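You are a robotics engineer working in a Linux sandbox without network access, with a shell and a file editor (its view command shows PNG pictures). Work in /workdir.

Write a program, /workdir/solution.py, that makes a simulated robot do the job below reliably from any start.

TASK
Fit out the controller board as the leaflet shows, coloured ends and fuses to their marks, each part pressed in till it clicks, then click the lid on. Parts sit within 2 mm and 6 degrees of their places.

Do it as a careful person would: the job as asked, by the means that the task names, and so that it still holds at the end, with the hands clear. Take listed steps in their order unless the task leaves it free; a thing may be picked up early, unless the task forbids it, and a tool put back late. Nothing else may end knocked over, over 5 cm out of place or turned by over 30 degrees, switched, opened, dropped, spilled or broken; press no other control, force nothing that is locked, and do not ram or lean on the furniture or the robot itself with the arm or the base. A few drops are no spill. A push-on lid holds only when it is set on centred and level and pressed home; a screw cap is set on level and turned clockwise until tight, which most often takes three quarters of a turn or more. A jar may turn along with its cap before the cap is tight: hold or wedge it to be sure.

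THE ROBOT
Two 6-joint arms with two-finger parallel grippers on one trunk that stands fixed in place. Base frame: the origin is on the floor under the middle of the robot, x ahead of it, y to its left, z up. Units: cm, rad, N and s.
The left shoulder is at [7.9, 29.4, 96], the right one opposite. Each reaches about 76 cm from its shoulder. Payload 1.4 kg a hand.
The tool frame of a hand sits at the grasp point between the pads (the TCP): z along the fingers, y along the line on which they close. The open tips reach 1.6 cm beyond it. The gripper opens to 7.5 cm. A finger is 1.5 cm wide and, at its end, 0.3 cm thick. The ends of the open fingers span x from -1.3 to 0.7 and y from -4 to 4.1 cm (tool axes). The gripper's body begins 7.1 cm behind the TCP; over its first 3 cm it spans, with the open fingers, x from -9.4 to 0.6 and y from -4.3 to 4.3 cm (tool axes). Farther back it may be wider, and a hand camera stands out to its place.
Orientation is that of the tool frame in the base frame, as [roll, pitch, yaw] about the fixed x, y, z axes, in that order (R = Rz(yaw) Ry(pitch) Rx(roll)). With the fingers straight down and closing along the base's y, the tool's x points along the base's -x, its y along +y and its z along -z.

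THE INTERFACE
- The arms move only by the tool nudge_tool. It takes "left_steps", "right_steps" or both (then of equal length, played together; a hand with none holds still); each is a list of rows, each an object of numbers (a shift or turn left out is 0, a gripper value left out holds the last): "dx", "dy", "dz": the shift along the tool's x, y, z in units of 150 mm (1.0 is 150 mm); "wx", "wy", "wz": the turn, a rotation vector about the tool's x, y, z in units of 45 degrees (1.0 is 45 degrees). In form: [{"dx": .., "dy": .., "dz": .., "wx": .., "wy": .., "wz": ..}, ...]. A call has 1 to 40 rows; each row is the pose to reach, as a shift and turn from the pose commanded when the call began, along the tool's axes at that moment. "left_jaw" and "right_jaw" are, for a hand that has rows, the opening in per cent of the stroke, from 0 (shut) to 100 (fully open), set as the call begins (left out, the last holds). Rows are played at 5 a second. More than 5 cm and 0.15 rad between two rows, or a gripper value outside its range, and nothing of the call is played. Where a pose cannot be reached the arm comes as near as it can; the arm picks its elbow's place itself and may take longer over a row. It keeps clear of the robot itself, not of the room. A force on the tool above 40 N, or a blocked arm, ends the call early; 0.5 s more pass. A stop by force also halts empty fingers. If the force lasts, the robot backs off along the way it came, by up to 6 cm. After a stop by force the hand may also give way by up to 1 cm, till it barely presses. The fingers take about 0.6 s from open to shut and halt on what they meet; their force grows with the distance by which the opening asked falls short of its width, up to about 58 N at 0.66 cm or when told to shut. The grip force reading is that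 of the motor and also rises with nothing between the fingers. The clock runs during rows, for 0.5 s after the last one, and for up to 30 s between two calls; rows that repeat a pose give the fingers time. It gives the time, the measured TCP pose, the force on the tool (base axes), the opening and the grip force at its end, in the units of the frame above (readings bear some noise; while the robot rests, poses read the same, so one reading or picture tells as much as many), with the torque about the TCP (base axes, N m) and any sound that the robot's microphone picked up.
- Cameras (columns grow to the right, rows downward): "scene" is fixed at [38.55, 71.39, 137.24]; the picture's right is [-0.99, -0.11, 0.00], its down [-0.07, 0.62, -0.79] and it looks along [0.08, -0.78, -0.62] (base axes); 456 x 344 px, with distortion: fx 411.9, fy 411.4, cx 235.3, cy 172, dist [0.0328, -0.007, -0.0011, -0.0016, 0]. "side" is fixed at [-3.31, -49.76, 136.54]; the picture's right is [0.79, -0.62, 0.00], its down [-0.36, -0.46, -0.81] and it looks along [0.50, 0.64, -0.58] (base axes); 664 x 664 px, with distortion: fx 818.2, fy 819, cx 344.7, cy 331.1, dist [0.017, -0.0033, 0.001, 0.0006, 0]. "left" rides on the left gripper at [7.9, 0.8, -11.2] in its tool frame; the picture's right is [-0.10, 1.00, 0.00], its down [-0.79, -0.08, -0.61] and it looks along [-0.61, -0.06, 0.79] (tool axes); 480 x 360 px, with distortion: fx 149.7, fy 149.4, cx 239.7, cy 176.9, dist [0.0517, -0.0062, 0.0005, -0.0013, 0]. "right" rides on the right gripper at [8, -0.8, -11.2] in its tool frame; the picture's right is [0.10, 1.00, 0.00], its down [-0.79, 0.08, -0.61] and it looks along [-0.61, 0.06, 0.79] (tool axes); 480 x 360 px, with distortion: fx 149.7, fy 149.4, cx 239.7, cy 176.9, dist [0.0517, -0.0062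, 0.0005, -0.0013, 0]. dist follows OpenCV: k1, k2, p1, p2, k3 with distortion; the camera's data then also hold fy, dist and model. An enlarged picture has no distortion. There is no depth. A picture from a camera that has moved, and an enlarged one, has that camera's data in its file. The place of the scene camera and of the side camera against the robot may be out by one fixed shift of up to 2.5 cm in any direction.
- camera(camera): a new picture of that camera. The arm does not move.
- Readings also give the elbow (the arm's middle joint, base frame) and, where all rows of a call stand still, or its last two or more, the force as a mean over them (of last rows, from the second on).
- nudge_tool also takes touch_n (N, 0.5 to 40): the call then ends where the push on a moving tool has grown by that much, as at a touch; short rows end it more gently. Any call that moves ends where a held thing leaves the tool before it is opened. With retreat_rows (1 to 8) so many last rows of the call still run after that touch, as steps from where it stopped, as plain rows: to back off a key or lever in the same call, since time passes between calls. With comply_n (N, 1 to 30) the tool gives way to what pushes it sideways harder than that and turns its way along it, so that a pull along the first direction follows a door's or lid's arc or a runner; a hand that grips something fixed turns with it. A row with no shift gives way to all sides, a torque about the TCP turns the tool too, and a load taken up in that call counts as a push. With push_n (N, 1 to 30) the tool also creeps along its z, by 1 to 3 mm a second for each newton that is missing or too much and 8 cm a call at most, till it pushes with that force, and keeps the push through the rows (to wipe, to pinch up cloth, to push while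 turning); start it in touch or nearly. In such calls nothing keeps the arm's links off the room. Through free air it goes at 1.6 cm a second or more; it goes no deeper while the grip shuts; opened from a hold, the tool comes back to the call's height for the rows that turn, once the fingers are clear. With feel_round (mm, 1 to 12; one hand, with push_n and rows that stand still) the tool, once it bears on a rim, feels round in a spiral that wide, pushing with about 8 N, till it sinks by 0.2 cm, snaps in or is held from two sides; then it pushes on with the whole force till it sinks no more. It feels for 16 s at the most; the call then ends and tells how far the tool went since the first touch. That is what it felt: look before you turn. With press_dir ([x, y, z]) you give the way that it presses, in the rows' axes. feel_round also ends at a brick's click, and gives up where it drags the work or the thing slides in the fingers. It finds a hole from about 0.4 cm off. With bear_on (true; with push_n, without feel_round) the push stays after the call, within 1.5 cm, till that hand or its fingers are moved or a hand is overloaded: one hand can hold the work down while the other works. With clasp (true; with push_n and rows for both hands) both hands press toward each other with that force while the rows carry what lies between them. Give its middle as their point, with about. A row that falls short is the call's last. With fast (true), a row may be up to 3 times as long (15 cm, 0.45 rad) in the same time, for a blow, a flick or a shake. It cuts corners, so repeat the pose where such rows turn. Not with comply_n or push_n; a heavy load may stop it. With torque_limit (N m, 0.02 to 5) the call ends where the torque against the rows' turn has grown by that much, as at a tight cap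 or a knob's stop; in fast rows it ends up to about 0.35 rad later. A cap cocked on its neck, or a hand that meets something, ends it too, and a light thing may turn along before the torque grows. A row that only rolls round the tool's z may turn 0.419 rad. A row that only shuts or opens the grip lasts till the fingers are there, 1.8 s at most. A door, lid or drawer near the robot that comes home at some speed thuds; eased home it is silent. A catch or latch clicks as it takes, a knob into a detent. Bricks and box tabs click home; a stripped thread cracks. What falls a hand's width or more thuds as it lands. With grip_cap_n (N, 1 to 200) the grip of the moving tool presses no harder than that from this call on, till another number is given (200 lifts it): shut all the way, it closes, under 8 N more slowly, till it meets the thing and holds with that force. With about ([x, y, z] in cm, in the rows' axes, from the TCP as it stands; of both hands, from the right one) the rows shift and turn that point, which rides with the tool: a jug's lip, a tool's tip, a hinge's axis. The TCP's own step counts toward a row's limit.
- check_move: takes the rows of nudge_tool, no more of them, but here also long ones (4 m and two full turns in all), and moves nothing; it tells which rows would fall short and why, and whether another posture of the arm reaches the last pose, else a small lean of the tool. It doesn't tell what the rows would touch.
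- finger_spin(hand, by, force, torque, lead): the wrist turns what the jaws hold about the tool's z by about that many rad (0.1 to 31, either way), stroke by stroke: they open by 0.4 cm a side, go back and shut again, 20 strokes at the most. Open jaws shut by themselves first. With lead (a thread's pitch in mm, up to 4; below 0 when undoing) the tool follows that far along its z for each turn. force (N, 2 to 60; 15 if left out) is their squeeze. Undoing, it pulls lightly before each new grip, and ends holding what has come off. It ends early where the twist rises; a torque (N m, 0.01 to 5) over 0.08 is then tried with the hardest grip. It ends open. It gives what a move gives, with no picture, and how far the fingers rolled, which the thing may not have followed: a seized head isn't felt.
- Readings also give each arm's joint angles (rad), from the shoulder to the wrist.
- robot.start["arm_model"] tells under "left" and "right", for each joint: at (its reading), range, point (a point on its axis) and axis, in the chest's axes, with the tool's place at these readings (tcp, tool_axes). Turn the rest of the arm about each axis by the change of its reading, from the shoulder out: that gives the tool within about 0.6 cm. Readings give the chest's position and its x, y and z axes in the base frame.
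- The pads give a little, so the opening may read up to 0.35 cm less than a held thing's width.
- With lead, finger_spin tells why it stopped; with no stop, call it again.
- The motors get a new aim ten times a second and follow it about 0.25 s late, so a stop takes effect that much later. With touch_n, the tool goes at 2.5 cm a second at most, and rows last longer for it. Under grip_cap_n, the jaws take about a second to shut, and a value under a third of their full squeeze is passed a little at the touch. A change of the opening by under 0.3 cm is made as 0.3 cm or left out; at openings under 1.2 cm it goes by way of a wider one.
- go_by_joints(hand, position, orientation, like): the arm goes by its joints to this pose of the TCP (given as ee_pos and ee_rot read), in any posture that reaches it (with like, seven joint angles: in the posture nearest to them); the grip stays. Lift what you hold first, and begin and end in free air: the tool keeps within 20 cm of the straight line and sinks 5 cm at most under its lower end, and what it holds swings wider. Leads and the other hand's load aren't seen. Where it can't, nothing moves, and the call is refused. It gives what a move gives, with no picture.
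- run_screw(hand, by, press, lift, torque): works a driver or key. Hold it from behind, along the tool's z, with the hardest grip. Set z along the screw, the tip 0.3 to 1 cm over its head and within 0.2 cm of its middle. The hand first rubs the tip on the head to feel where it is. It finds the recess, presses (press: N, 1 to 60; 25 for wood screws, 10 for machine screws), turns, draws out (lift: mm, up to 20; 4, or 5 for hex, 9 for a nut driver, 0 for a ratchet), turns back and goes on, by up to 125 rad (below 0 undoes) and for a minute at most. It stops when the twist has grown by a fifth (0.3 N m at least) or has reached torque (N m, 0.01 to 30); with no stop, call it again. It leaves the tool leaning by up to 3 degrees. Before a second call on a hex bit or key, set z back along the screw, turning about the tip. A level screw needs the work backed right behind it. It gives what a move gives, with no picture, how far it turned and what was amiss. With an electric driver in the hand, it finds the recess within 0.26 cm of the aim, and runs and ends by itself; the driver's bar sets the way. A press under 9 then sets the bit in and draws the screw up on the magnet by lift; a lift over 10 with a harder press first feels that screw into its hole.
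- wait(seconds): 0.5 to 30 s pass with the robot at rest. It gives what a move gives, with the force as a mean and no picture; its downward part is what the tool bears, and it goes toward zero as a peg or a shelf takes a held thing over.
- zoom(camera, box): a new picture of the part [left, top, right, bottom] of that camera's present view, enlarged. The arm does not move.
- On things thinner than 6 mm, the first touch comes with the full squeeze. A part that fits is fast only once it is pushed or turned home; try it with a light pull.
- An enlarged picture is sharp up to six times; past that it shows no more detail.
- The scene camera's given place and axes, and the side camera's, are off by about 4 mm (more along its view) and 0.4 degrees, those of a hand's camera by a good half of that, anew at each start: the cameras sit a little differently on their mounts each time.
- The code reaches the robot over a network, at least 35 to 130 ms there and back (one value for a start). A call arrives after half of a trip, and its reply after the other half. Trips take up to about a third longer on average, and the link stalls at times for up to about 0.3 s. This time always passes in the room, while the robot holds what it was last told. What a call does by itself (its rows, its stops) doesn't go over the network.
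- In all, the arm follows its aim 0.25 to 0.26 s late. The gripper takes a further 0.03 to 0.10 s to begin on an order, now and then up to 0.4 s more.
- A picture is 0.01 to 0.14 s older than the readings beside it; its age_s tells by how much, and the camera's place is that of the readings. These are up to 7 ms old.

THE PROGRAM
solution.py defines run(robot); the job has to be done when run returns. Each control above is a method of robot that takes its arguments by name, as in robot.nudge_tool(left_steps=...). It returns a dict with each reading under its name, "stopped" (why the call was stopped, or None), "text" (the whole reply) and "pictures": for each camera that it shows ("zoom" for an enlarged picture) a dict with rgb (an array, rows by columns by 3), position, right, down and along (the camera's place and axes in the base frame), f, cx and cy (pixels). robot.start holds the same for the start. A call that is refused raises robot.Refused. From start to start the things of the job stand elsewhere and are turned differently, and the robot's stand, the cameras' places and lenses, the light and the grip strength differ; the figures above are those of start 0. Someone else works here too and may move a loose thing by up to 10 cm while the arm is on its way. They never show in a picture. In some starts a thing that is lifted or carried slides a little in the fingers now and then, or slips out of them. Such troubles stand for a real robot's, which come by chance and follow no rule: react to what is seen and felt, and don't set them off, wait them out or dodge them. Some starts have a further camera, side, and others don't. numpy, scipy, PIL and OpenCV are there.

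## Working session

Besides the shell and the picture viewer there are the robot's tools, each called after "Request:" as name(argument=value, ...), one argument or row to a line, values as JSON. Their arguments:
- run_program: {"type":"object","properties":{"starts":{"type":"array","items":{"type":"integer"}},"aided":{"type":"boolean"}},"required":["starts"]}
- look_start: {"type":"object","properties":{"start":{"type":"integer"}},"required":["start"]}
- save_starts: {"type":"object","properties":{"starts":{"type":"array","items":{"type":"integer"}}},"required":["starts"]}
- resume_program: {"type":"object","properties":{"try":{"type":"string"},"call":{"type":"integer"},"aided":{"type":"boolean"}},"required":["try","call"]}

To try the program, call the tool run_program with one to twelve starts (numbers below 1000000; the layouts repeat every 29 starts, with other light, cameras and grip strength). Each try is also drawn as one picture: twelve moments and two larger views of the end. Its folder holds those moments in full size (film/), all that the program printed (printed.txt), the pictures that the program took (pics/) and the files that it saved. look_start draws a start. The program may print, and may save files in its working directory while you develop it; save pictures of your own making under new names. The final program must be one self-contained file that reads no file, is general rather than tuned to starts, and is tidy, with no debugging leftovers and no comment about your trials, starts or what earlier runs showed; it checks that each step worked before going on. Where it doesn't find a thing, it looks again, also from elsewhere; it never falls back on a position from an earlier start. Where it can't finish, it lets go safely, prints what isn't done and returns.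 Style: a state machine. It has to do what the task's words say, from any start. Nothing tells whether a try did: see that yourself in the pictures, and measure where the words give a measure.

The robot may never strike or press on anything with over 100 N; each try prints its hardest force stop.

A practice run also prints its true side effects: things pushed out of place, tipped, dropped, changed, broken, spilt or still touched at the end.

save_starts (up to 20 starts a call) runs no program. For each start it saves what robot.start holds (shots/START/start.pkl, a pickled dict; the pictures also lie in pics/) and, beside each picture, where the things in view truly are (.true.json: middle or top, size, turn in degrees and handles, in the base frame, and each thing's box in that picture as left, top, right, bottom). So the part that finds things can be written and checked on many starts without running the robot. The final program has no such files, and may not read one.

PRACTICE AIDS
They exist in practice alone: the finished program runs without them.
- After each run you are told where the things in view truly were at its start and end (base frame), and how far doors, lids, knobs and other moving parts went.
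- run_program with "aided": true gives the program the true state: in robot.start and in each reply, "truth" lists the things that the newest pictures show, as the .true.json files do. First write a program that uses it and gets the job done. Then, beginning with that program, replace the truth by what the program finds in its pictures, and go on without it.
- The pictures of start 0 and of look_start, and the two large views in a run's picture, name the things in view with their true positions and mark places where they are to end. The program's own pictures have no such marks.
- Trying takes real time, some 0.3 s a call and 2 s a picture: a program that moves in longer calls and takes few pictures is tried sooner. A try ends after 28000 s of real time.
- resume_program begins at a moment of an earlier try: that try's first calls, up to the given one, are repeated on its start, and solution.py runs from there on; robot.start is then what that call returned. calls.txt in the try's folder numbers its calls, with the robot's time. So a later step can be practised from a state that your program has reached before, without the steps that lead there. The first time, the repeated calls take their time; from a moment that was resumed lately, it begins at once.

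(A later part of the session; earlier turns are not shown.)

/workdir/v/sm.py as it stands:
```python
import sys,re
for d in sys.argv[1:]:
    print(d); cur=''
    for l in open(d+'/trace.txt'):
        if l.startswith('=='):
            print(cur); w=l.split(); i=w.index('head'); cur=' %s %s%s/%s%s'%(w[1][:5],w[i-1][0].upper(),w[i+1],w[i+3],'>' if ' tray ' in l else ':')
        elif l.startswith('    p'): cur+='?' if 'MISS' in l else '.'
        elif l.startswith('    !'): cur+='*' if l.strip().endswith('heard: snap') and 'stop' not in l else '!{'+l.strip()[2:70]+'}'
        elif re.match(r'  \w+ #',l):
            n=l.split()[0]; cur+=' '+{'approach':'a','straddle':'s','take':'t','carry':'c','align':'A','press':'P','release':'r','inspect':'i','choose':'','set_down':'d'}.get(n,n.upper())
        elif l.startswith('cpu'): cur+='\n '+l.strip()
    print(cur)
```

Request:
run_program(
  starts=[29,30,33,35,38,40,34,54,52,39,49,51],
)

```text
start 29: the program ran to its end; ended at 931 s after 611 calls; force stops 3, the hardest at 48 N; side effects: none; picture: runs/015_start29/film.png
truly, at the start (base frame, cm): controller board middle [57.7, 21.3, 75.0], turned 0.0 degrees; motor driver middle [56.6, 5.5, 75.6], turned -86.0 degrees; motor driver middle [56.9, 0.5, 75.6], turned -86.0 degrees; motor driver middle [57.2, -4.5, 75.6], turned -86.0 degrees; motor driver middle [51.8, 5.2, 75.6], turned -86.0 degrees; motor driver middle [52.1, 0.2, 75.6], turned -86.0 degrees; red blade fuse middle [37.6, 4.3, 75.4], turned -86.0 degrees; blue blade fuse middle [38.0, -0.7, 75.4], turned -86.0 degrees; terminal block middle [46.5, 4.8, 75.4], turned -86.0 degrees; terminal block middle [46.8, -0.1, 75.4], turned -86.0 degrees; plug-in relay middle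 [51.8, -4.8, 75.8], turned -86.0 degrees; radio module middle [41.7, -5.5, 75.3], turned -86.0 degrees; fan lid middle [48.5, -16.1, 77.5], turned 4.0 degrees; folded teal t-shirt middle [49.1, -38.5, 77.1], turned -89.0 degrees; folded teal t-shirt middle [50.0, -39.2, 75.0], turned -91.0 degrees; purple t-shirt middle [45.8, 45.9, 77.9], its own corners (two of the hem, then the upper outer ends) [[49.0, 50.0, 74.5], [46.5, 45.1, 74.5], [34.6, 44.8, 74.5], [41.9, 48.4, 74.5]], the middle of its top edge [43.4, 46.7, 81.3], 16% lying open
truly, at the end (base frame, cm): controller board middle [58.6, 21.5, 75.0], turned -1.0 degrees; motor driver middle [55.5, 25.4, 76.4], turned 1.0 degrees; motor driver middle [52.3, 25.4, 76.4], turned -1.0 degrees; motor driver middle [58.7, 25.3, 76.4], turned -1.0 degrees; motor driver middle [61.9, 25.2, 76.4], turned -1.0 degrees; motor driver middle [65.1, 25.2, 76.4], turned -1.0 degrees; red blade fuse middle [52.3, 21.4, 76.1], turned -1.0 degrees; blue blade fuse middle [55.9, 21.4, 76.1], turned -1.0 degrees; terminal block middle [52.2, 17.5, 76.1], turned -1.0 degrees; terminal block middle [55.8, 17.5, 76.1], turned -1.0 degrees; plug-in relay middle [56.8, -5.2, 75.8], turned -56.0 degrees; radio module middle [64.6, 19.3, 76.1], turned -1.0 degrees; fan lid middle [48.5, -16.1, 77.5], turned 4.0 degrees; purple t-shirt middle [45.8, 45.9, 77.9], its own corners (two of the hem, then the upper outer ends) [[49.0, 50.0, 74.5], [46.5, 45.1, 74.5], [34.6, 44.8, 74.5], [41.9, 48.4, 74.5]], the middle of its top edge [43.4, 46.7, 81.3], 16% lying open; laundry basket middle [45.8, 47.0, 77.5], turned -90.0 degrees; folded teal t-shirt middle [49.1, -38.5, 77.1], turned -89.0 degrees
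Stopped: the relay does not click in.
Not fitted: relay, lid

start 30: the program ran to its end; ended at 845 s after 513 calls; force stops 0; side effects: none; picture: runs/015_start30/film.png
truly, at the start (base frame, cm): controller board middle [42.8, 20.1, 75.0], turned 35.0 degrees; motor driver middle [56.3, 3.5, 75.6], turned -90.0 degrees; motor driver middle [56.3, -1.5, 75.6], turned -90.0 degrees; motor driver middle [56.3, -6.5, 75.6], turned -90.0 degrees; motor driver middle [51.5, 3.5, 75.6], turned -90.0 degrees; motor driver middle [51.5, -1.5, 75.6], turned -90.0 degrees; red blade fuse middle [37.3, 3.5, 75.4], turned -90.0 degrees; blue blade fuse middle [37.3, -1.5, 75.4], turned -90.0 degrees; terminal block middle [46.2, 3.5, 75.4], turned -90.0 degrees; terminal block middle [46.2, -1.5, 75.4], turned -90.0 degrees; plug-in relay middle [50.8, -6.5, 75.8], turned -90.0 degrees; radio module middle [40.7, -6.5, 75.3], turned -90.0 degrees; fan lid middle [46.8, -17.5, 77.5], turned 0.0 degrees; antistatic tray middle [46.8, -9.2, 74.6], turned -90.0 degrees; folded teal t-shirt middle [44.1, -38.5, 77.1], turned -89.0 degrees; purple t-shirt middle [40.8, 45.9, 77.9], its own corners (two of the hem, then the upper outer ends) [[44.0, 50.0, 74.5], [41.5, 45.1, 74.5], [29.6, 44.8, 74.5], [36.9, 48.4, 74.5]], the middle of its top edge [38.4, 46.7, 81.3], 16% lying open
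truly, at the end (base frame, cm): controller board middle [42.9, 20.1, 75.0], turned 35.0 degrees; motor driver middle [38.1, 21.3, 76.4], turned 36.0 degrees; motor driver middle [35.5, 19.5, 76.4], turned 36.0 degrees; motor driver middle [45.9, 26.9, 76.4], turned 36.0 degrees; motor driver middle [43.3, 25.0, 76.4], turned 35.0 degrees; motor driver middle [40.7, 23.2, 76.4], turned 35.0 degrees; red blade fuse middle [37.8, 16.3, 76.1], turned 35.0 degrees; blue blade fuse middle [40.8, 18.3, 76.1], turned 35.0 degrees; terminal block middle [43.0, 15.1, 76.1], turned 35.0 degrees; terminal block middle [40.0, 13.0, 76.1], turned 35.0 degrees; plug-in relay middle [54.1, -7.2, 75.8], turned -60.0 degrees; radio module middle [49.0, 21.8, 76.2], turned 35.0 degrees; fan lid middle [46.8, -17.5, 77.5], turned 0.0 degrees; purple t-shirt middle [40.8, 45.9, 77.9], its own corners (two of the hem, then the upper outer ends) [[44.0, 50.0, 74.5], [41.5, 45.1, 74.5], [29.6, 44.8, 74.5], [36.9, 48.4, 74.5]], the middle of its top edge [38.4, 46.7, 81.3], 16% lying open; folded teal t-shirt middle [44.1, -38.5, 77.1], turned -89.0 degrees; laundry basket middle [40.8, 47.0, 77.5], turned -90.0 degrees
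Stopped: the relay does not click in.
Not fitted: relay, lid

start 33: the program ran to its end; ended at 856 s after 530 calls; force stops 0; side effects: none; picture: runs/015_start33/film.png
truly, at the start (base frame, cm): controller board middle [48.5, 15.0, 75.0], turned -76.0 degrees; motor driver middle [51.3, -1.5, 75.6], turned -90.0 degrees; motor driver middle [51.3, -6.5, 75.6], turned -90.0 degrees; motor driver middle [51.3, -11.5, 75.6], turned -90.0 degrees; motor driver middle [46.5, -1.5, 75.6], turned -90.0 degrees; motor driver middle [46.5, -6.5, 75.6], turned -90.0 degrees; red blade fuse middle [32.3, -1.5, 75.4], turned -90.0 degrees; blue blade fuse middle [32.3, -6.5, 75.4], turned -90.0 degrees; terminal block middle [41.2, -1.5, 75.4], turned -90.0 degrees; terminal block middle [41.2, -6.5, 75.4], turned -90.0 degrees; plug-in relay middle [45.8, -11.5, 75.8], turned -90.0 degrees; radio module middle [35.7, -11.5, 75.3], turned -90.0 degrees; fan lid middle [41.8, -22.5, 77.5], turned 0.0 degrees; antistatic tray middle [41.8, -14.2, 74.6], turned -90.0 degrees; purple t-shirt middle [35.8, 40.9, 77.9], its own corners (two of the hem, then the upper outer ends) [[39.0, 45.0, 74.5], [36.5, 40.1, 74.5], [24.6, 39.8, 74.5], [31.9, 43.4, 74.5]], the middle of its top edge [33.4, 41.7, 81.3], 16% lying open; laundry basket middle [35.8, 42.0, 77.5], turned -90.0 degrees
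truly, at the end (base frame, cm): controller board middle [48.7, 15.1, 75.0], turned -76.0 degrees; motor driver middle [52.3, 16.0, 76.4], turned -75.0 degrees; motor driver middle [50.8, 22.2, 76.4], turned -75.0 degrees; motor driver middle [53.9, 9.8, 76.4], turned -75.0 degrees; motor driver middle [53.1, 12.9, 76.4], turned -75.0 degrees; motor driver middle [51.6, 19.1, 76.4], turned -75.0 degrees; red blade fuse middle [46.9, 21.2, 76.1], turned -75.0 degrees; blue blade fuse middle [47.8, 17.7, 76.1], turned -76.0 degrees; terminal block middle [43.1, 20.3, 76.1], turned -75.0 degrees; terminal block middle [44.0, 16.8, 76.1], turned -76.0 degrees; plug-in relay middle [46.9, 13.2, 76.6], turned -76.0 degrees; radio module middle [48.1, 8.8, 76.1], turned -76.0 degrees; fan lid middle [48.7, 15.1, 78.0], turned 104.0 degrees; purple t-shirt middle [35.8, 40.9, 77.9], its own corners (two of the hem, then the upper outer ends) [[39.0, 45.0, 74.5], [36.5, 40.1, 74.5], [24.6, 39.8, 74.5], [31.9, 43.4, 74.5]], the middle of its top edge [33.4, 41.7, 81.3], 16% lying open; laundry basket middle [35.8, 42.0, 77.5], turned -90.0 degrees; folded teal t-shirt middle [39.1, -43.5, 77.1], turned -89.0 degrees
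All parts and the lid have clicked in.

start 35: the program ran to its end; ended at 837 s after 536 calls; force stops 1, the hardest at 41 N; side effects: none; picture: runs/015_start35/film.png
truly, at the start (base frame, cm): controller board middle [45.6, 15.8, 75.0], turned -90.0 degrees; motor driver middle [50.4, -0.9, 75.6], turned -92.0 degrees; motor driver middle [50.2, -5.9, 75.6], turned -92.0 degrees; motor driver middle [49.9, -10.9, 75.6], turned -92.0 degrees; motor driver middle [45.6, -0.7, 75.6], turned -92.0 degrees; motor driver middle [45.4, -5.7, 75.6], turned -92.0 degrees; red blade fuse middle [31.4, -0.1, 75.4], turned -92.0 degrees; blue blade fuse middle [31.2, -5.1, 75.4], turned -92.0 degrees; terminal block middle [40.3, -0.4, 75.4], turned -92.0 degrees; terminal block middle [40.1, -5.4, 75.4], turned -92.0 degrees; plug-in relay middle [44.4, -10.6, 75.8], turned -92.0 degrees; radio module middle [34.3, -10.2, 75.3], turned -92.0 degrees; fan lid middle [40.0, -21.4, 77.5], turned -2.0 degrees; antistatic tray middle [40.3, -13.2, 74.6], turned -92.0 degrees; purple t-shirt middle [35.8, 40.9, 77.9], its own corners (two of the hem, then the upper outer ends) [[39.0, 45.0, 74.5], [36.5, 40.1, 74.5], [24.6, 39.8, 74.5], [31.9, 43.4, 74.5]], the middle of its top edge [33.4, 41.7, 81.3], 16% lying open; folded teal t-shirt middle [39.1, -43.5, 77.1], turned -89.0 degrees
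truly, at the end (base frame, cm): controller board middle [45.9, 15.8, 75.0], turned -90.0 degrees; motor driver middle [49.7, 15.8, 76.4], turned -90.0 degrees; motor driver middle [49.7, 22.2, 76.4], turned -89.0 degrees; motor driver middle [49.7, 9.4, 76.4], turned -91.0 degrees; motor driver middle [49.7, 12.6, 76.4], turned -89.0 degrees; motor driver middle [49.7, 19.0, 76.4], turned -89.0 degrees; red blade fuse middle [45.7, 22.2, 76.1], turned 90.0 degrees; blue blade fuse middle [45.7, 18.6, 76.1], turned -90.0 degrees; terminal block middle [41.8, 22.2, 76.1], turned -90.0 degrees; terminal block middle [41.8, 18.6, 76.1], turned -90.0 degrees; plug-in relay middle [43.8, 14.4, 76.7], turned -90.0 degrees; radio module middle [43.9, 9.8, 76.1], turned -90.0 degrees; fan lid middle [45.9, 15.8, 78.0], turned -90.0 degrees; purple t-shirt middle [35.8, 40.9, 77.9], its own corners (two of the hem, then the upper outer ends) [[39.0, 45.0, 74.5], [36.5, 40.1, 74.5], [24.6, 39.8, 74.5], [31.9, 43.4, 74.5]], the middle of its top edge [33.4, 41.7, 81.3], 16% lying open; laundry basket middle [35.8, 42.0, 77.5], turned -90.0 degrees; folded teal t-shirt middle [39.1, -43.5, 77.1], turned -89.0 degrees
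All parts and the lid have clicked in.

start 38: the program ran to its end; ended at 645 s after 412 calls; force stops 0; side effects: none; picture: runs/015_start38/film.png
truly, at the start (base frame, cm): controller board middle [35.7, 17.0, 75.0], turned -175.0 degrees; motor driver middle [51.4, 1.8, 75.6], turned -85.0 degrees; motor driver middle [51.8, -3.2, 75.6], turned -85.0 degrees; motor driver middle [52.2, -8.2, 75.6], turned -85.0 degrees; motor driver middle [46.6, 1.4, 75.6], turned -85.0 degrees; motor driver middle [47.0, -3.6, 75.6], turned -85.0 degrees; red blade fuse middle [32.5, 0.2, 75.4], turned -85.0 degrees; blue blade fuse middle [32.9, -4.7, 75.4], turned -85.0 degrees; terminal block middle [41.3, 1.0, 75.4], turned -85.0 degrees; terminal block middle [41.7, -4.0, 75.4], turned -85.0 degrees; plug-in relay middle [46.7, -8.6, 75.8], turned -85.0 degrees; radio module middle [36.7, -9.4, 75.3], turned -85.0 degrees; fan lid middle [43.7, -19.9, 77.5], turned 5.0 degrees; antistatic tray middle [43.0, -11.6, 74.6], turned -85.0 degrees; folded teal t-shirt middle [39.1, -43.5, 77.1], turned -89.0 degrees; folded teal t-shirt middle [40.0, -44.2, 75.0], turned -91.0 degrees
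truly, at the end (base frame, cm): controller board middle [35.7, 17.0, 75.0], turned -175.0 degrees; motor driver middle [29.7, 12.6, 76.4], turned -174.0 degrees; motor driver middle [42.5, 13.8, 76.4], turned -173.0 degrees; motor driver middle [32.9, 12.9, 76.4], turned -174.0 degrees; motor driver middle [36.1, 13.2, 76.4], turned -174.0 degrees; motor driver middle [39.3, 13.5, 76.4], turned -173.0 degrees; red blade fuse middle [42.1, 17.8, 76.1], turned 5.0 degrees; blue blade fuse middle [38.5, 17.4, 76.1], turned 6.0 degrees; terminal block middle [38.1, 21.3, 76.1], turned -175.0 degrees; terminal block middle [41.7, 21.6, 76.1], turned -175.0 degrees; plug-in relay middle [34.1, 19.0, 76.6], turned 5.0 degrees; radio module middle [29.6, 18.5, 76.1], turned -175.0 degrees; fan lid middle [35.7, 17.0, 78.0], turned 5.0 degrees; purple t-shirt middle [35.8, 40.9, 77.9], its own corners (two of the hem, then the upper outer ends) [[39.0, 45.0, 74.5], [36.5, 40.1, 74.5], [24.6, 39.8, 74.5], [31.9, 43.4, 74.5]], the middle of its top edge [33.4, 41.7, 81.3], 16% lying open; laundry basket middle [35.8, 42.0, 77.5], turned -90.0 degrees; folded teal t-shirt middle [39.1, -43.5, 77.1], turned -89.0 degrees
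All parts and the lid have clicked in.

start 40: the program ran to its end; ended at 1315 s after 720 calls; force stops 0; side effects: none; picture: runs/015_start40/film.png
truly, at the start (base frame, cm): controller board middle [49.4, 11.9, 75.0], turned -174.0 degrees; motor driver middle [56.3, -6.5, 75.6], turned -90.0 degrees; motor driver middle [56.3, -11.5, 75.6], turned -90.0 degrees; motor driver middle [56.3, -16.5, 75.6], turned -90.0 degrees; motor driver middle [51.5, -6.5, 75.6], turned -90.0 degrees; motor driver middle [51.5, -11.5, 75.6], turned -90.0 degrees; red blade fuse middle [37.3, -6.5, 75.4], turned -90.0 degrees; blue blade fuse middle [37.3, -11.5, 75.4], turned -90.0 degrees; terminal block middle [46.2, -6.5, 75.4], turned -90.0 degrees; terminal block middle [46.2, -11.5, 75.4], turned -90.0 degrees; plug-in relay middle [50.8, -16.5, 75.8], turned -90.0 degrees; radio module middle [40.7, -16.5, 75.3], turned -90.0 degrees; fan lid middle [46.8, -27.5, 77.5], turned 0.0 degrees; purple t-shirt middle [40.8, 35.9, 77.9], its own corners (two of the hem, then the upper outer ends) [[44.0, 40.0, 74.5], [41.5, 35.1, 74.5], [29.6, 34.8, 74.5], [36.9, 38.4, 74.5]], the middle of its top edge [38.4, 36.7, 81.3], 16% lying open; antistatic tray middle [46.8, -19.2, 74.6], turned -90.0 degrees; laundry basket middle [40.8, 37.0, 77.5], turned -90.0 degrees
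truly, at the end (base frame, cm): controller board middle [44.6, 2.1, 75.0], turned -164.0 degrees; motor driver middle [48.7, -0.6, 76.4], turned -163.0 degrees; motor driver middle [42.6, -2.4, 76.4], turned -163.0 degrees; motor driver middle [51.8, 0.3, 76.4], turned -164.0 degrees; motor driver middle [45.6, -1.5, 76.4], turned -163.0 degrees; motor driver middle [39.5, -3.3, 76.4], turned -164.0 degrees; red blade fuse middle [50.7, 4.1, 76.1], turned 17.0 degrees; blue blade fuse middle [47.3, 3.1, 76.1], turned 16.0 degrees; terminal block middle [49.6, 7.8, 76.1], turned -164.0 degrees; terminal block middle [46.2, 6.9, 76.1], turned -164.0 degrees; plug-in relay middle [42.7, 3.8, 76.6], turned 16.0 degrees; radio module middle [38.2, 2.5, 76.1], turned -163.0 degrees; fan lid middle [50.2, -18.6, 77.5], turned 90.0 degrees; purple t-shirt middle [40.8, 35.9, 77.9], its own corners (two of the hem, then the upper outer ends) [[44.0, 40.0, 74.5], [41.5, 35.1, 74.5], [29.6, 34.8, 74.5], [36.9, 38.4, 74.5]], the middle of its top edge [38.4, 36.7, 81.3], 16% lying open; laundry basket middle [40.8, 37.0, 77.5], turned -90.0 degrees; folded teal t-shirt middle [44.2, -48.8, 77.1], turned -88.0 degrees
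Stopped: the lid does not click in.
Not fitted: lid

start 34: the program ran to its end; ended at 1354 s after 730 calls; force stops 0; side effects: none; picture: runs/015_start34/film.png
truly, at the start (base frame, cm): controller board middle [56.0, 10.5, 75.0], turned 168.0 degrees; motor driver middle [60.4, -5.3, 75.6], turned -93.0 degrees; motor driver middle [60.1, -10.3, 75.6], turned -93.0 degrees; motor driver middle [59.8, -15.3, 75.6], turned -93.0 degrees; motor driver middle [55.6, -5.0, 75.6], turned -93.0 degrees; motor driver middle [55.3, -10.0, 75.6], turned -93.0 degrees; red blade fuse middle [41.4, -4.2, 75.4], turned -93.0 degrees; blue blade fuse middle [41.1, -9.2, 75.4], turned -93.0 degrees; terminal block middle [50.3, -4.7, 75.4], turned -93.0 degrees; terminal block middle [50.0, -9.7, 75.4], turned -93.0 degrees; plug-in relay middle [54.3, -14.9, 75.8], turned -93.0 degrees; radio module middle [44.2, -14.4, 75.3], turned -93.0 degrees; fan lid middle [49.7, -25.7, 77.5], turned -3.0 degrees; antistatic tray middle [50.2, -17.4, 74.6], turned -93.0 degrees; purple t-shirt middle [45.8, 35.9, 77.9], its own corners (two of the hem, then the upper outer ends) [[49.0, 40.0, 74.5], [46.5, 35.1, 74.5], [34.6, 34.8, 74.5], [41.9, 38.4, 74.5]], the middle of its top edge [43.4, 36.7, 81.3], 16% lying open; folded teal t-shirt middle [49.1, -48.5, 77.1], turned -89.0 degrees
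truly, at the end (base frame, cm): controller board middle [56.2, 10.4, 75.0], turned 168.0 degrees; motor driver middle [61.7, 5.4, 76.4], turned 168.0 degrees; motor driver middle [52.3, 7.4, 76.4], turned 168.0 degrees; motor driver middle [55.4, 6.7, 76.4], turned 168.0 degrees; motor driver middle [58.6, 6.0, 76.4], turned 168.0 degrees; motor driver middle [49.2, 8.0, 76.4], turned 168.0 degrees; red blade fuse middle [62.6, 9.3, 76.1], turned -11.0 degrees; blue blade fuse middle [59.1, 10.0, 76.1], turned -12.0 degrees; terminal block middle [63.4, 13.1, 76.1], turned 168.0 degrees; terminal block middle [59.8, 13.8, 76.1], turned 168.0 degrees; plug-in relay middle [55.3, 12.9, 76.6], turned -12.0 degrees; radio module middle [50.8, 13.8, 76.1], turned 168.0 degrees; fan lid middle [49.7, -25.7, 77.5], turned -3.0 degrees; purple t-shirt middle [45.8, 35.9, 77.9], its own corners (two of the hem, then the upper outer ends) [[49.0, 40.0, 74.5], [46.5, 35.1, 74.5], [34.6, 34.8, 74.5], [41.9, 38.4, 74.5]], the middle of its top edge [43.4, 36.7, 81.3], 16% lying open; laundry basket middle [45.8, 37.0, 77.5], turned -90.0 degrees; folded teal t-shirt middle [49.1, -48.5, 77.1], turned -89.0 degrees
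Stopped: the lid is not where it was seen.
Not fitted: lid

start 54: the program ran to its end; ended at 1366 s after 790 calls; force stops 1, the hardest at 40 N; side effects: none; picture: runs/015_start54/film.png
truly, at the start (base frame, cm): controller board middle [52.9, 11.6, 75.0], turned 16.0 degrees; motor driver middle [57.8, -6.4, 75.6], turned -90.0 degrees; motor driver middle [57.8, -11.4, 75.6], turned -90.0 degrees; motor driver middle [57.8, -16.4, 75.6], turned -90.0 degrees; motor driver middle [53.0, -6.4, 75.6], turned -90.0 degrees; motor driver middle [53.0, -11.4, 75.6], turned -90.0 degrees; red blade fuse middle [38.8, -6.3, 75.4], turned -90.0 degrees; blue blade fuse middle [38.8, -11.3, 75.4], turned -90.0 degrees; terminal block middle [47.7, -6.4, 75.4], turned -90.0 degrees; terminal block middle [47.7, -11.4, 75.4], turned -90.0 degrees; plug-in relay middle [52.3, -16.4, 75.8], turned -90.0 degrees; radio module middle [42.2, -16.4, 75.3], turned -90.0 degrees; fan lid middle [48.2, -27.4, 77.5], turned 0.0 degrees; antistatic tray middle [48.2, -19.1, 74.6], turned -90.0 degrees; folded teal t-shirt middle [49.1, -48.5, 77.1], turned -89.0 degrees; folded teal t-shirt middle [50.0, -49.2, 75.0], turned -91.0 degrees
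truly, at the end (base frame, cm): controller board middle [50.6, 1.2, 75.0], turned -7.0 degrees; motor driver middle [57.5, 4.2, 76.4], turned -8.0 degrees; motor driver middle [44.8, 5.8, 76.4], turned -7.0 degrees; motor driver middle [48.0, 5.4, 76.4], turned -6.0 degrees; motor driver middle [51.1, 5.0, 76.4], turned -6.0 degrees; motor driver middle [54.3, 4.6, 76.4], turned -6.0 degrees; red blade fuse middle [44.3, 1.9, 76.1], turned -7.0 degrees; blue blade fuse middle [47.9, 1.4, 76.1], turned -7.0 degrees; terminal block middle [43.8, -2.0, 76.1], turned -7.0 degrees; terminal block middle [47.3, -2.5, 76.1], turned -6.0 degrees; plug-in relay middle [51.7, -1.2, 76.6], turned -8.0 degrees; radio module middle [56.3, -1.7, 76.1], turned -7.0 degrees; fan lid middle [51.3, -19.0, 77.5], turned 89.0 degrees; purple t-shirt middle [45.8, 35.9, 77.9], its own corners (two of the hem, then the upper outer ends) [[49.0, 40.0, 74.5], [46.5, 35.1, 74.5], [34.6, 34.8, 74.5], [41.9, 38.4, 74.5]], the middle of its top edge [43.4, 36.7, 81.3], 16% lying open; laundry basket middle [45.8, 37.0, 77.5], turned -90.0 degrees; antistatic tray middle [47.1, -22.4, 74.6], turned -94.0 degrees
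Stopped: the lid does not click in.
Not fitted: lid

start 52: the program ran to its end; ended at 1278 s after 738 calls; force stops 2, the hardest at 47 N; side effects: none; picture: runs/015_start52/film.png
truly, at the start (base frame, cm): controller board middle [44.8, 20.8, 75.0], turned 97.0 degrees; motor driver middle [55.3, 4.9, 75.6], turned -88.0 degrees; motor driver middle [55.5, -0.1, 75.6], turned -88.0 degrees; motor driver middle [55.7, -5.1, 75.6], turned -88.0 degrees; motor driver middle [50.6, 4.7, 75.6], turned -88.0 degrees; motor driver middle [50.7, -0.3, 75.6], turned -88.0 degrees; red blade fuse middle [36.4, 4.2, 75.4], turned -88.0 degrees; blue blade fuse middle [36.5, -0.8, 75.4], turned -88.0 degrees; terminal block middle [45.3, 4.5, 75.4], turned -88.0 degrees; terminal block middle [45.4, -0.5, 75.4], turned -88.0 degrees; plug-in relay middle [50.2, -5.3, 75.8], turned -88.0 degrees; radio module middle [40.1, -5.7, 75.3], turned -88.0 degrees; fan lid middle [46.6, -16.4, 77.5], turned 2.0 degrees; antistatic tray middle [46.3, -8.1, 74.6], turned -88.0 degrees; purple t-shirt middle [40.8, 45.9, 77.9], its own corners (two of the hem, then the upper outer ends) [[44.0, 50.0, 74.5], [41.5, 45.1, 74.5], [29.6, 44.8, 74.5], [36.9, 48.4, 74.5]], the middle of its top edge [38.4, 46.7, 81.3], 16% lying open; laundry basket middle [40.8, 47.0, 77.5], turned -90.0 degrees
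truly, at the end (base frame, cm): controller board middle [44.4, 20.8, 75.0], turned 98.0 degrees; motor driver middle [40.6, 20.3, 76.4], turned 98.0 degrees; motor driver middle [41.1, 17.1, 76.4], turned 98.0 degrees; motor driver middle [40.2, 23.5, 76.4], turned 99.0 degrees; motor driver middle [39.8, 26.6, 76.4], turned 98.0 degrees; motor driver middle [41.5, 14.0, 76.4], turned 98.0 degrees; red blade fuse middle [45.4, 14.5, 76.1], turned -82.0 degrees; blue blade fuse middle [45.0, 18.1, 76.1], turned -82.0 degrees; terminal block middle [48.8, 18.6, 76.1], turned 98.0 degrees; terminal block middle [49.3, 15.0, 76.1], turned 98.0 degrees; plug-in relay middle [46.4, 22.5, 76.6], turned -82.0 degrees; radio module middle [45.7, 27.0, 76.1], turned 98.0 degrees; fan lid middle [48.2, -12.2, 77.5], turned 93.0 degrees; purple t-shirt middle [40.8, 45.9, 77.9], its own corners (two of the hem, then the upper outer ends) [[44.0, 50.0, 74.5], [41.5, 45.1, 74.5], [29.6, 44.8, 74.5], [36.9, 48.4, 74.5]], the middle of its top edge [38.4, 46.7, 81.3], 16% lying open; folded teal t-shirt middle [44.1, -38.5, 77.1], turned -89.0 degrees; laundry basket middle [40.8, 47.0, 77.5], turned -90.0 degrees
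Stopped: the lid does not click in.
Not fitted: lid

start 39: the program ran to its end; ended at 484 s after 297 calls; force stops 1, the hardest at 40 N; side effects: none; picture: runs/015_start39/film.png
truly, at the start (base frame, cm): controller board middle [50.0, 18.3, 75.0], turned 11.0 degrees; motor driver middle [58.4, 3.6, 75.6], turned -91.0 degrees; motor driver middle [58.3, -1.4, 75.6], turned -91.0 degrees; motor driver middle [58.2, -6.4, 75.6], turned -91.0 degrees; motor driver middle [53.6, 3.7, 75.6], turned -91.0 degrees; motor driver middle [53.5, -1.3, 75.6], turned -91.0 degrees; red blade fuse middle [39.4, 3.9, 75.4], turned -91.0 degrees; blue blade fuse middle [39.3, -1.1, 75.4], turned -91.0 degrees; terminal block middle [48.3, 3.8, 75.4], turned -91.0 degrees; terminal block middle [48.2, -1.2, 75.4], turned -91.0 degrees; plug-in relay middle [52.7, -6.3, 75.8], turned -91.0 degrees; radio module middle [42.6, -6.2, 75.3], turned -91.0 degrees; fan lid middle [48.6, -17.3, 77.5], turned -1.0 degrees; antistatic tray middle [48.7, -9.0, 74.6], turned -91.0 degrees; folded teal t-shirt middle [49.1, -38.5, 77.1], turned -89.0 degrees; folded teal t-shirt middle [50.0, -39.2, 75.0], turned -91.0 degrees
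truly, at the end (base frame, cm): controller board middle [59.5, 18.0, 75.0], turned -1.0 degrees; motor driver middle [47.1, -7.6, 75.6], turned -93.0 degrees; motor driver middle [58.3, -1.4, 75.6], turned -91.0 degrees; motor driver middle [58.3, -6.4, 75.6], turned -91.0 degrees; motor driver middle [59.6, 21.8, 76.4], turned -1.0 degrees; motor driver middle [53.2, 21.9, 76.4], turned -2.0 degrees; red blade fuse middle [39.4, 3.9, 75.4], turned -91.0 degrees; blue blade fuse middle [39.3, -1.1, 75.4], turned -91.0 degrees; terminal block middle [48.3, 3.7, 75.4], turned -91.0 degrees; terminal block middle [48.2, -1.3, 75.4], turned -91.0 degrees; plug-in relay middle [52.8, -6.3, 75.8], turned -91.0 degrees; radio module middle [42.7, -6.2, 75.3], turned -91.0 degrees; fan lid middle [48.6, -17.3, 77.5], turned -1.0 degrees; purple t-shirt middle [45.8, 45.9, 77.9], its own corners (two of the hem, then the upper outer ends) [[49.0, 50.0, 74.5], [46.5, 45.1, 74.5], [34.6, 44.8, 74.5], [41.9, 48.4, 74.5]], the middle of its top edge [43.4, 46.7, 81.3], 16% lying open; folded teal t-shirt middle [49.1, -38.5, 77.1], turned -89.0 degrees; laundry basket middle [45.8, 47.0, 77.5], turned -90.0 degrees
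Stopped: the motor driver does not click in.
Not fitted: motor driver, motor driver, motor driver, red fuse, blue fuse, terminal block, terminal block, relay, radio module, lid

start 49: the program ran to its end; ended at 994 s after 624 calls; force stops 0; side effects: none; picture: runs/015_start49/film.png
truly, at the start (base frame, cm): controller board middle [55.5, 17.1, 75.0], turned -175.0 degrees; motor driver middle [56.8, 2.6, 75.6], turned -91.0 degrees; motor driver middle [56.7, -2.4, 75.6], turned -91.0 degrees; motor driver middle [56.6, -7.4, 75.6], turned -91.0 degrees; motor driver middle [52.0, 2.8, 75.6], turned -91.0 degrees; motor driver middle [51.9, -2.2, 75.6], turned -91.0 degrees; red blade fuse middle [37.8, 3.1, 75.4], turned -91.0 degrees; blue blade fuse middle [37.7, -1.9, 75.4], turned -91.0 degrees; terminal block middle [46.7, 2.9, 75.4], turned -91.0 degrees; terminal block middle [46.6, -2.1, 75.4], turned -91.0 degrees; plug-in relay middle [51.1, -7.2, 75.8], turned -91.0 degrees; radio module middle [41.0, -7.0, 75.3], turned -91.0 degrees; fan lid middle [46.8, -18.1, 77.5], turned -1.0 degrees; antistatic tray middle [47.0, -9.8, 74.6], turned -91.0 degrees; purple t-shirt middle [45.8, 40.9, 77.9], its own corners (two of the hem, then the upper outer ends) [[49.0, 45.0, 74.5], [46.5, 40.1, 74.5], [34.6, 39.8, 74.5], [41.9, 43.4, 74.5]], the middle of its top edge [43.4, 41.7, 81.3], 16% lying open; laundry basket middle [45.8, 42.0, 77.5], turned -90.0 degrees
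truly, at the end (base frame, cm): controller board middle [55.7, 17.0, 75.0], turned -175.0 degrees; motor driver middle [49.7, 12.6, 76.4], turned -174.0 degrees; motor driver middle [62.5, 13.8, 76.4], turned -175.0 degrees; motor driver middle [59.3, 13.5, 76.4], turned -175.0 degrees; motor driver middle [52.9, 12.9, 76.4], turned -174.0 degrees; motor driver middle [56.1, 13.2, 76.4], turned -174.0 degrees; red blade fuse middle [62.2, 17.8, 76.1], turned 6.0 degrees; blue blade fuse middle [58.6, 17.4, 76.1], turned 5.0 degrees; terminal block middle [58.1, 21.3, 76.1], turned -174.0 degrees; terminal block middle [61.7, 21.7, 76.1], turned -174.0 degrees; plug-in relay middle [54.1, 19.0, 76.6], turned 5.0 degrees; radio module middle [49.6, 18.5, 76.1], turned -175.0 degrees; fan lid middle [55.7, 17.0, 78.0], turned 6.0 degrees; purple t-shirt middle [45.8, 40.9, 77.9], its own corners (two of the hem, then the upper outer ends) [[49.0, 45.0, 74.5], [46.5, 40.1, 74.5], [34.6, 39.8, 74.5], [41.9, 43.4, 74.5]], the middle of its top edge [43.4, 41.7, 81.3], 16% lying open; laundry basket middle [45.8, 42.0, 77.5], turned -90.0 degrees; folded teal t-shirt middle [49.1, -43.5, 77.1], turned -89.0 degrees
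All parts and the lid have clicked in.

start 51: the program ran to its end; ended at 1125 s after 635 calls; force stops 0; side effects: none; picture: runs/015_start51/film.png
truly, at the start (base frame, cm): controller board middle [50.9, 15.5, 75.0], turned 178.0 degrees; motor driver middle [56.7, 1.5, 75.6], turned -87.0 degrees; motor driver middle [57.0, -3.5, 75.6], turned -87.0 degrees; motor driver middle [57.2, -8.5, 75.6], turned -87.0 degrees; motor driver middle [51.9, 1.3, 75.6], turned -87.0 degrees; motor driver middle [52.2, -3.7, 75.6], turned -87.0 degrees; red blade fuse middle [37.8, 0.7, 75.4], turned -87.0 degrees; blue blade fuse middle [38.0, -4.3, 75.4], turned -87.0 degrees; terminal block middle [46.6, 1.1, 75.4], turned -87.0 degrees; terminal block middle [46.9, -3.9, 75.4], turned -87.0 degrees; plug-in relay middle [51.7, -8.7, 75.8], turned -87.0 degrees; radio module middle [41.6, -9.2, 75.3], turned -87.0 degrees; fan lid middle [48.2, -19.9, 77.5], turned 3.0 degrees; antistatic tray middle [47.8, -11.6, 74.6], turned -87.0 degrees; folded teal t-shirt middle [49.1, -43.5, 77.1], turned -89.0 degrees; purple t-shirt middle [45.8, 40.9, 77.9], its own corners (two of the hem, then the upper outer ends) [[49.0, 45.0, 74.5], [46.5, 40.1, 74.5], [34.6, 39.8, 74.5], [41.9, 43.4, 74.5]], the middle of its top edge [43.4, 41.7, 81.3], 16% lying open
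truly, at the end (base frame, cm): controller board middle [51.0, 15.5, 75.0], turned 178.0 degrees; motor driver middle [50.8, 11.7, 76.4], turned 178.0 degrees; motor driver middle [57.2, 11.5, 76.4], turned 178.0 degrees; motor driver middle [54.0, 11.6, 76.4], turned 179.0 degrees; motor driver middle [44.4, 12.0, 76.4], turned 179.0 degrees; motor driver middle [47.6, 11.9, 76.4], turned 179.0 degrees; red blade fuse middle [57.5, 15.4, 76.1], turned -2.0 degrees; blue blade fuse middle [53.9, 15.6, 76.1], turned -2.0 degrees; terminal block middle [54.0, 19.5, 76.1], turned 178.0 degrees; terminal block middle [57.6, 19.3, 76.1], turned 177.0 degrees; plug-in relay middle [49.7, 17.7, 76.6], turned -3.0 degrees; radio module middle [45.1, 17.9, 76.1], turned 178.0 degrees; fan lid middle [51.0, 15.5, 78.0], turned 178.0 degrees; purple t-shirt middle [45.8, 40.9, 77.9], its own corners (two of the hem, then the upper outer ends) [[49.0, 45.0, 74.5], [46.5, 40.1, 74.5], [34.6, 39.8, 74.5], [41.9, 43.4, 74.5]], the middle of its top edge [43.4, 41.7, 81.3], 16% lying open; laundry basket middle [45.8, 42.0, 77.5], turned -90.0 degrees; folded teal t-shirt middle [49.1, -43.5, 77.1], turned -89.0 degrees
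All parts and the lid have clicked in.
```

```bash
cd /workdir && python3 v/sm.py runs/015_start{29,30,39} | cut -c1-420
```

```text
runs/015_start29
 CALIBRATE.. SURVEY.......... SEARCH........... 
 motor L0/25: a. s..... t. c. A.. P.....*. r i. 
 motor L0/30: a. s...... t. c. A.. P......*. r i. 
 motor L90/35: a. s....... t. c. A..... P....*. r i. 
 motor L90/30: a. s... t. c. A... P..........!{206 stops so far: 1, the hardest at 42 N / stopped in row 4 (left ha}. A.... P...........!{238 stops so far: 2, the hardest at 48 N / stopped in row 4 (left ha}. A.... P......!{260 stops so far: 3, the hardest at 48 N / stopped in row 5 (left ha}. A.... P...!{276 heard: snap / stops so far: 3, the hardest at 48 N}. r i. 
 motor R90/35> a. s... t. c d. r i. 
 motor L0/20: a. s... t. c. A..... P.....!{338 heard: snap / stops so far: 3, the hardest at 48 N}. r i. 
 red L180/10: a. s...... t. c. A.. P..!{371 heard: snap / stops so far: 3, the hardest at 48 N}. r i. 
 blue L180/15: a. s... t. c. A.. P...!{400 heard: snap / stops so far: 3, the hardest at 48 N}. r i. 
 termi L0/10: a. s... t. c. A..... P...!{435 heard: snap / stops so far: 3, the hardest at 48 N}. r i. 
 termi L0/15: a. s... t. c. A.. P....!{466 heard: snap / stops so far: 3, the hardest at 48 N}. r i. 
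 radio L0/35: a. s...? FORGET SEARCH. 
 radio L0/35: a. s..... t. c. A.. P..!{511 heard: snap / stops so far: 3, the hardest at 48 N}. r i. 
 relay L180/40: a. s......... t. c. A..... P. A.... P. A.... P. A.... P. A.... P. A.... P. ABANDON c d. r i.  FINISH
 cpu 73.38252286699999 pics 290
runs/015_start30
 CALIBRATE.. SURVEY.......... SEARCH........... 
 motor L0/25: a? FORGET SEARCH. 
 motor L0/25: a. s... t. c. A.. P...*. r i. 
 motor L0/35: a. s... t. c. A.. P..*. r i. 
 motor R90/25> a. s... t. c d. r i. 
 motor L-90/10: a. s.... t. c. A.. P...*. r i. 
 motor L90/30> a. s... t. c d. r i. 
 motor L-90/10: a. s... t. c. A.. P..*. r i. 
 motor L90/40> a. s... t. c d. r i. 
 motor L-90/10: a. s...... t. c. A... P..*. r i. 
 red L180/10: a. s... t. c. A.. P.*. r i. 
 blue L180/10: a. s.... t. c. A... P..*. r i. 
 termi L0/10: a. s... t. c. A..... P....*. r i. 
 termi L0/20: a. s... t. c. A.... P...*. r i. 
 radio L0/15: a. s... t. c. A..... P.....*. r i. 
 relay L180/40: a. s... t. c. A... P.. A.... P.. A. P.. A.... P.. A. P.. A.... P.. ABANDON c d. r i.  FINISH
 cpu 56.727128476999994 pics 233
runs/015_start39
 CALIBRATE.. SURVEY.......... SEARCH........... 
 motor L0/20: a. s... t. c. A.. P...*. r i. 
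 motor L0/30: a. s...... t. c. A..... P...*. r i. 
 motor L0/40: a. s... t. c. A..... P???? A.... P???????????? A... P...??????? A???? P???????????? A?... P.......??.? A?... P.......!{286 stops so far: 1, the hardest at 40 N / stopped in row 4 (left ha}. ABANDON c d. r i.  FINISH
 cpu 38.75469546 pics 148
```

```bash
cd /workdir && awk '/== relay/,0' runs/015_start30/trace.txt | cut -c1-200 | head -50; awk '/== relay/,0' runs/015_start29/trace.txt | cut -c1-200 | head -36
```

```text
== relay left head 180 lean 40 cost 1.8 at [51.8 -6.4 74.3] to slot [45.5 19.1]
  approach #431
    p197 relay 0.96/135 tool[-0.07 -0.79  3.84|-1.4  0.2  0.1] F[-8.  5.  1.] w3.50
  straddle #433
    p198 relay 0.94/122 tool[ 0.12 -0.13  1.64| 0.1 -0.3 -0.2] F[-3.  3.  2.] w3.50
    p199 relay 0.92/115 tool[ 0.08 -0.10  0.47|-0.0 -0.4 -0.1] F[-1.  1.  2.] w3.50
    p200 relay 0.91/113 tool[ 0.11 -0.08 -0.02| 0.1 -0.6 -0.1] F[-4.  2.  2.] w3.50
  take #439
    p201 relay 0.81/75 held[-0.09 -0.00  0.03|-0.2  1.0 -0.2] F[ 3. -2. -3.] w2.23
  carry #442
    p202 board 0.78/269
  align #444
    p203 board 0.65/126 relay 0.73/67 off[ 0.16 -0.14  1.43|-0.3 -3.3  0.2] held[-0.03 -0.01 -0.08|-0.4 -1.8 -0.1] F[-4.  1.  2.] w2.23
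    p204 board 0.66/132 relay 0.57/53 off[-0.11 -0.11  0.90|-0.1 -0.4  0.2] held[-0.03 -0.01 -0.08|-0.4 -1.8 -0.1] F[-0.  0.  2.] w2.23
    p205 board 0.68/135 relay 0.57/51 off[-0.04  0.00  0.90| 0.1 -0.2  0.0] held[-0.03 -0.01 -0.08|-0.4 -1.8 -0.1] F[-1.  1.  0.] w2.23
  press #450
    p206 board 0.64/134 relay 0.60/53 off[-0.13  0.03  0.69|-0.4  0.9 -0.0] held[-0.03 -0.01 -0.08|-0.4 -1.8 -0.1] F[-9.  1. 14.] w2.23
    p207 board 0.65/129 relay 0.59/52 off[-0.26  0.04  0.68|-0.9  2.0 -0.2] held[-0.03 -0.01 -0.08|-0.4 -1.8 -0.1] F[-7. -4. 18.] w2.23
  align #454
    p208 board 0.66/125 relay 0.61/55 off[-0.16 -0.01  0.71| 0.0 -0.0  0.2] held[-0.03 -0.01 -0.08|-0.4 -1.8 -0.1] F[ 0. -1. -3.] w2.23
    p209 board 0.64/127 relay 0.58/45 off[-0.07 -0.13  0.71|-0.3 -0.1  0.1] held[-0.03 -0.01 -0.08|-0.4 -1.8 -0.1] F[ 3. -1. -3.] w2.23
    p210 board 0.65/133 relay 0.57/47 off[-0.01 -0.30  0.76|-0.4 -0.1  0.2] held[-0.03 -0.01 -0.08|-0.4 -1.8 -0.1] F[ 4. -2. -3.] w2.23
    p211 board 0.66/131 relay 0.58/53 off[-0.09 -0.04  0.91|-0.1 -0.0  0.1] held[-0.03 -0.01 -0.08|-0.4 -1.8 -0.1] F[-0.  1. -2.] w2.23
  press #462
    p212 board 0.64/133 relay 0.60/55 off[-0.26  0.09  0.66|-0.2  0.8  0.1] held[-0.03 -0.01 -0.08|-0.4 -1.8 -0.1] F[-5.  0. 11.] w2.23
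    p213 board 0.64/130 relay 0.58/52 off[-0.27  0.11  0.68|-0.5  1.9 -0.1] held[-0.03 -0.01 -0.08|-0.4 -1.8 -0.1] F[-5. -1. 14.] w2.23
  align #466
    p214 board 0.69/136 relay 0.61/56 off[-0.08  0.02  0.79|-0.0 -0.3 -0.1] held[-0.03 -0.01 -0.08|-0.4 -1.8 -0.1] F[-0. -0. -3.] w2.23
  press #468
    p215 board 0.64/129 relay 0.60/53 off[-0.37  0.05  0.68|-0.3  0.9  0.2] held[-0.03 -0.01 -0.08|-0.4 -1.8 -0.1] F[-5.  0. 10.] w2.23
    p216 board 0.62/127 relay 0.57/51 off[-0.40  0.06  0.68|-0.1  2.0  0.2] held[-0.03 -0.01 -0.08|-0.4 -1.8 -0.1] F[-4. -4. 14.] w2.23
  align #472
    p217 board 0.69/132 relay 0.60/55 off[-0.12 -0.09  0.72|-0.0  0.1  0.1] held[-0.03 -0.01 -0.08|-0.4 -1.8 -0.1] F[ 0. -0. -4.] w2.23
    p218 board 0.66/132 relay 0.56/52 off[-0.14 -0.07  0.89|-0.2 -0.0  0.1] held[-0.03 -0.01 -0.08|-0.4 -1.8 -0.1] F[ 0. -1. -4.] w2.23
    p219 board 0.67/130 relay 0.57/52 off[-0.14 -0.05  0.93|-0.1  0.1  0.0] held[-0.03 -0.01 -0.08|-0.4 -1.8 -0.1] F[ 3. -2. -2.] w2.23
    p220 board 0.67/129 relay 0.60/55 off[-0.16 -0.05  0.93|-0.1 -0.0  0.0] held[-0.03 -0.01 -0.08|-0.4 -1.8 -0.1] F[-2.  1. -0.] w2.23
  press #480
    p221 board 0.65/132 relay 0.60/55 off[-0.36  0.02  0.68|-0.3  1.2  0.2] held[-0.03 -0.01 -0.08|-0.4 -1.8 -0.1] F[-5.  0. 11.] w2.23
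    p222 board 0.64/125 relay 0.61/54 off[-0.40  0.05  0.69|-0.8  2.5  0.3] held[-0.03 -0.01 -0.08|-0.4 -1.8 -0.1] F[-6. -2. 15.] w2.23
  align #484
    p223 board 0.69/133 relay 0.64/49 off[ 0.03 -0.03  0.74|-0.2 -0.3 -0.0] held[-0.03 -0.01 -0.08|-0.4 -1.8 -0.1] F[ 0. -1. -4.] w2.23
  press #486
    p224 board 0.63/127 relay 0.59/53 off[-0.50  0.07  0.68|-0.1  0.9  0.2] held[-0.03 -0.01 -0.08|-0.4 -1.8 -0.1] F[-4. -0. 10.] w2.23
    p225 board 0.63/129 relay 0.60/55 off[-0.55  0.08  0.68|-0.5  2.0  0.1] held[-0.03 -0.01 -0.08|-0.4 -1.8 -0.1] F[-6. -2. 14.] w2.23
  align #490
    p226 board 0.66/127 relay 0.60/52 off[-0.13 -0.03  0.70|-0.4  0.0 -0.2] held[-0.03 -0.01 -0.08|-0.4 -1.8 -0.1] F[ 0. -0. -4.] w2.23
    p227 board 0.69/136 relay 0.59/54 off[-0.13  0.01  0.84|-0.1  0.0 -0.0] held[-0.03 -0.01 -0.08|-0.4 -1.8 -0.1] F[ 4. -2. -3.] w2.23
    p228 board 0.67/133 relay 0.58/52 off[-0.15  0.00  0.84|-0.2 -0.0 -0.0] held[-0.03 -0.01 -0.08|-0.4 -1.8 -0.1] F[ 1. -0. -2.] w2.23
    p229 board 0.65/123 relay 0.58/53 off[-0.19  0.08  0.91|-0.1  0.0 -0.0] held[-0.03 -0.01 -0.08|-0.4 -1.8 -0.1] F[-1.  1. -2.] w2.23
  press #498
== relay left head 180 lean 40 cost 1.6 at [51.9 -4.7 74.3] to slot [59.8 19.6]
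  approach #516
    p246 relay 0.95/105 tool[ 0.21 -0.00  3.90| 0.3  0.1 -0.1] F[-9.  5.  1.] w3.50
  straddle #518
    p247 relay 0.92/120 tool[-0.00  0.20  1.61| 0.3  0.1 -0.2] F[-0.  1.  2.] w3.50
    p248 relay 0.89/109 tool[ 0.15  0.33  0.19| 0.7  0.2 -0.2] F[-4.  3.  2.] w3.50
    p249 relay 0.92/110 tool[ 0.11  0.26 -0.35| 0.4 -0.1 -0.2] F[-1.  1.  1.] w3.50
    p250 relay 0.79/95 tool[ 0.11  0.35 -0.39| 0.5 -0.2 -0.2] F[ 2. -1. -2.] w3.50
    p251 relay 0.90/109 tool[ 0.11  0.34 -0.38| 0.6  0.1 -0.2] F[-2.  2. -1.] w3.50
    p252 relay 0.85/104 tool[ 0.06  0.34 -0.36| 0.5 -0.1 -0.1] F[ 1. -1. -1.] w3.50
    p253 relay 0.75/92 tool[ 0.19  0.47 -0.49| 0.8 -0.4 -0.1] F[ 5. -3. -2.] w3.50
    p254 relay 0.87/105 tool[ 0.12  0.40 -0.41| 0.6 -0.4 -0.1] F[-0. -0. -2.] w3.50
    p255 relay 0.85/105 tool[ 0.00  0.18 -0.16| 0.3  0.0 -0.1] F[-1.  0. -2.] w3.50
  take #536
    p256 relay 0.77/72 held[ 0.03  0.02  0.14| 0.1  0.6  0.0] F[ 6. -4. -2.] w2.23
  carry #539
    p257 board 0.77/214
  align #541
    p258 board 0.63/118 relay 0.48/44 off[ 0.49 -0.12  1.21| 0.1 -4.7 -0.0] held[ 0.20  0.01  0.19| 0.0 -3.2  0.1] F[0. 0. 2.] w2.23
    p259 board 0.70/149 relay 0.61/55 off[ 0.62 -0.19  0.64| 0.1 -2.0 -0.2] held[ 0.20  0.01  0.19| 0.0 -3.2  0.1] F[-0. -0.  7.] w2.23
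    p260 board 0.71/142 relay 0.62/55 off[ 0.61 -0.19  0.63|-0.1 -1.8 -0.1] held[ 0.20  0.01  0.19| 0.0 -3.2  0.1] F[-3.  0.  9.] w2.23
    p261 board 0.69/143 relay 0.60/53 off[ 0.60 -0.19  0.63|-0.0 -1.8 -0.1] held[ 0.20  0.01  0.19| 0.0 -3.2  0.1] F[-7.  1. 10.] w2.23
    p262 board 0.70/146 relay 0.64/57 off[ 0.61 -0.19  0.63|-0.3 -1.6 -0.1] held[ 0.20  0.01  0.19| 0.0 -3.2  0.1] F[-3.  1. 11.] w2.23
  press #551
    p263 board 0.70/137 relay 0.62/55 off[ 0.54 -0.19  0.60|-0.8 -1.3  0.0] held[ 0.20  0.01  0.19| 0.0 -3.2  0.1] F[-16.   3.  23.] w2.23
  align #553
    p264 board 0.68/142 relay 0.63/57 off[ 0.62 -0.18  0.64|-0.6 -1.7 -0.1] held[ 0.20  0.01  0.19| 0.0 -3.2  0.1] F[-13.   2.  11.] w2.23
    p265 board 0.70/145 relay 0.62/56 off[ 0.61 -0.18  0.64|-0.3 -1.7 -0.1] held[ 0.20  0.01  0.19| 0.0 -3.2  0.1] F[-8.  0. 11.] w2.23
    p266 board 0.69/141 relay 0.63/57 off[ 0.62 -0.17  0.64|-0.4 -1.7 -0.1] held[ 0.20  0.01  0.19| 0.0 -3.2  0.1] F[-11.   2.  11.] w2.23
    p267 board 0.69/142 relay 0.63/56 off[ 0.61 -0.18  0.63|-0.3 -1.5 -0.1] held[ 0.20  0.01  0.19| 0.0 -3.2  0.1] F[-5.  0. 12.] w2.23
  press #561
    p268 board 0.73/138 relay 0.62/55 off[ 0.54 -0.18  0.60|-0.3 -1.2 -0.1] held[ 0.20  0.01  0.19| 0.0 -3.2  0.1] F[-14.   2.  24.] w2.23
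  align #563
    p269 board 0.70/145 relay 0.64/57 off[ 0.61 -0.17  0.64|-0.4 -1.7 -0.1] held[ 0.20  0.01  0.19| 0.0 -3.2  0.1] F[-15.   3.  14.] w2.23
    p270 board 0.73/154 relay 0.63/56 off[ 0.61 -0.17  0.64|-0.4 -1.7 -0.1] held[ 0.20  0.01  0.19| 0.0 -3.2  0.1] F[-6. -0. 13.] w2.23
    p271 board 0.72/148 relay 0.64/58 off[ 0.61 -0.17  0.63|-0.4 -1.6 -0.1] held[ 0.20  0.01  0.19| 0.0 -3.2  0.1] F[-5.  0. 12.] w2.23
```

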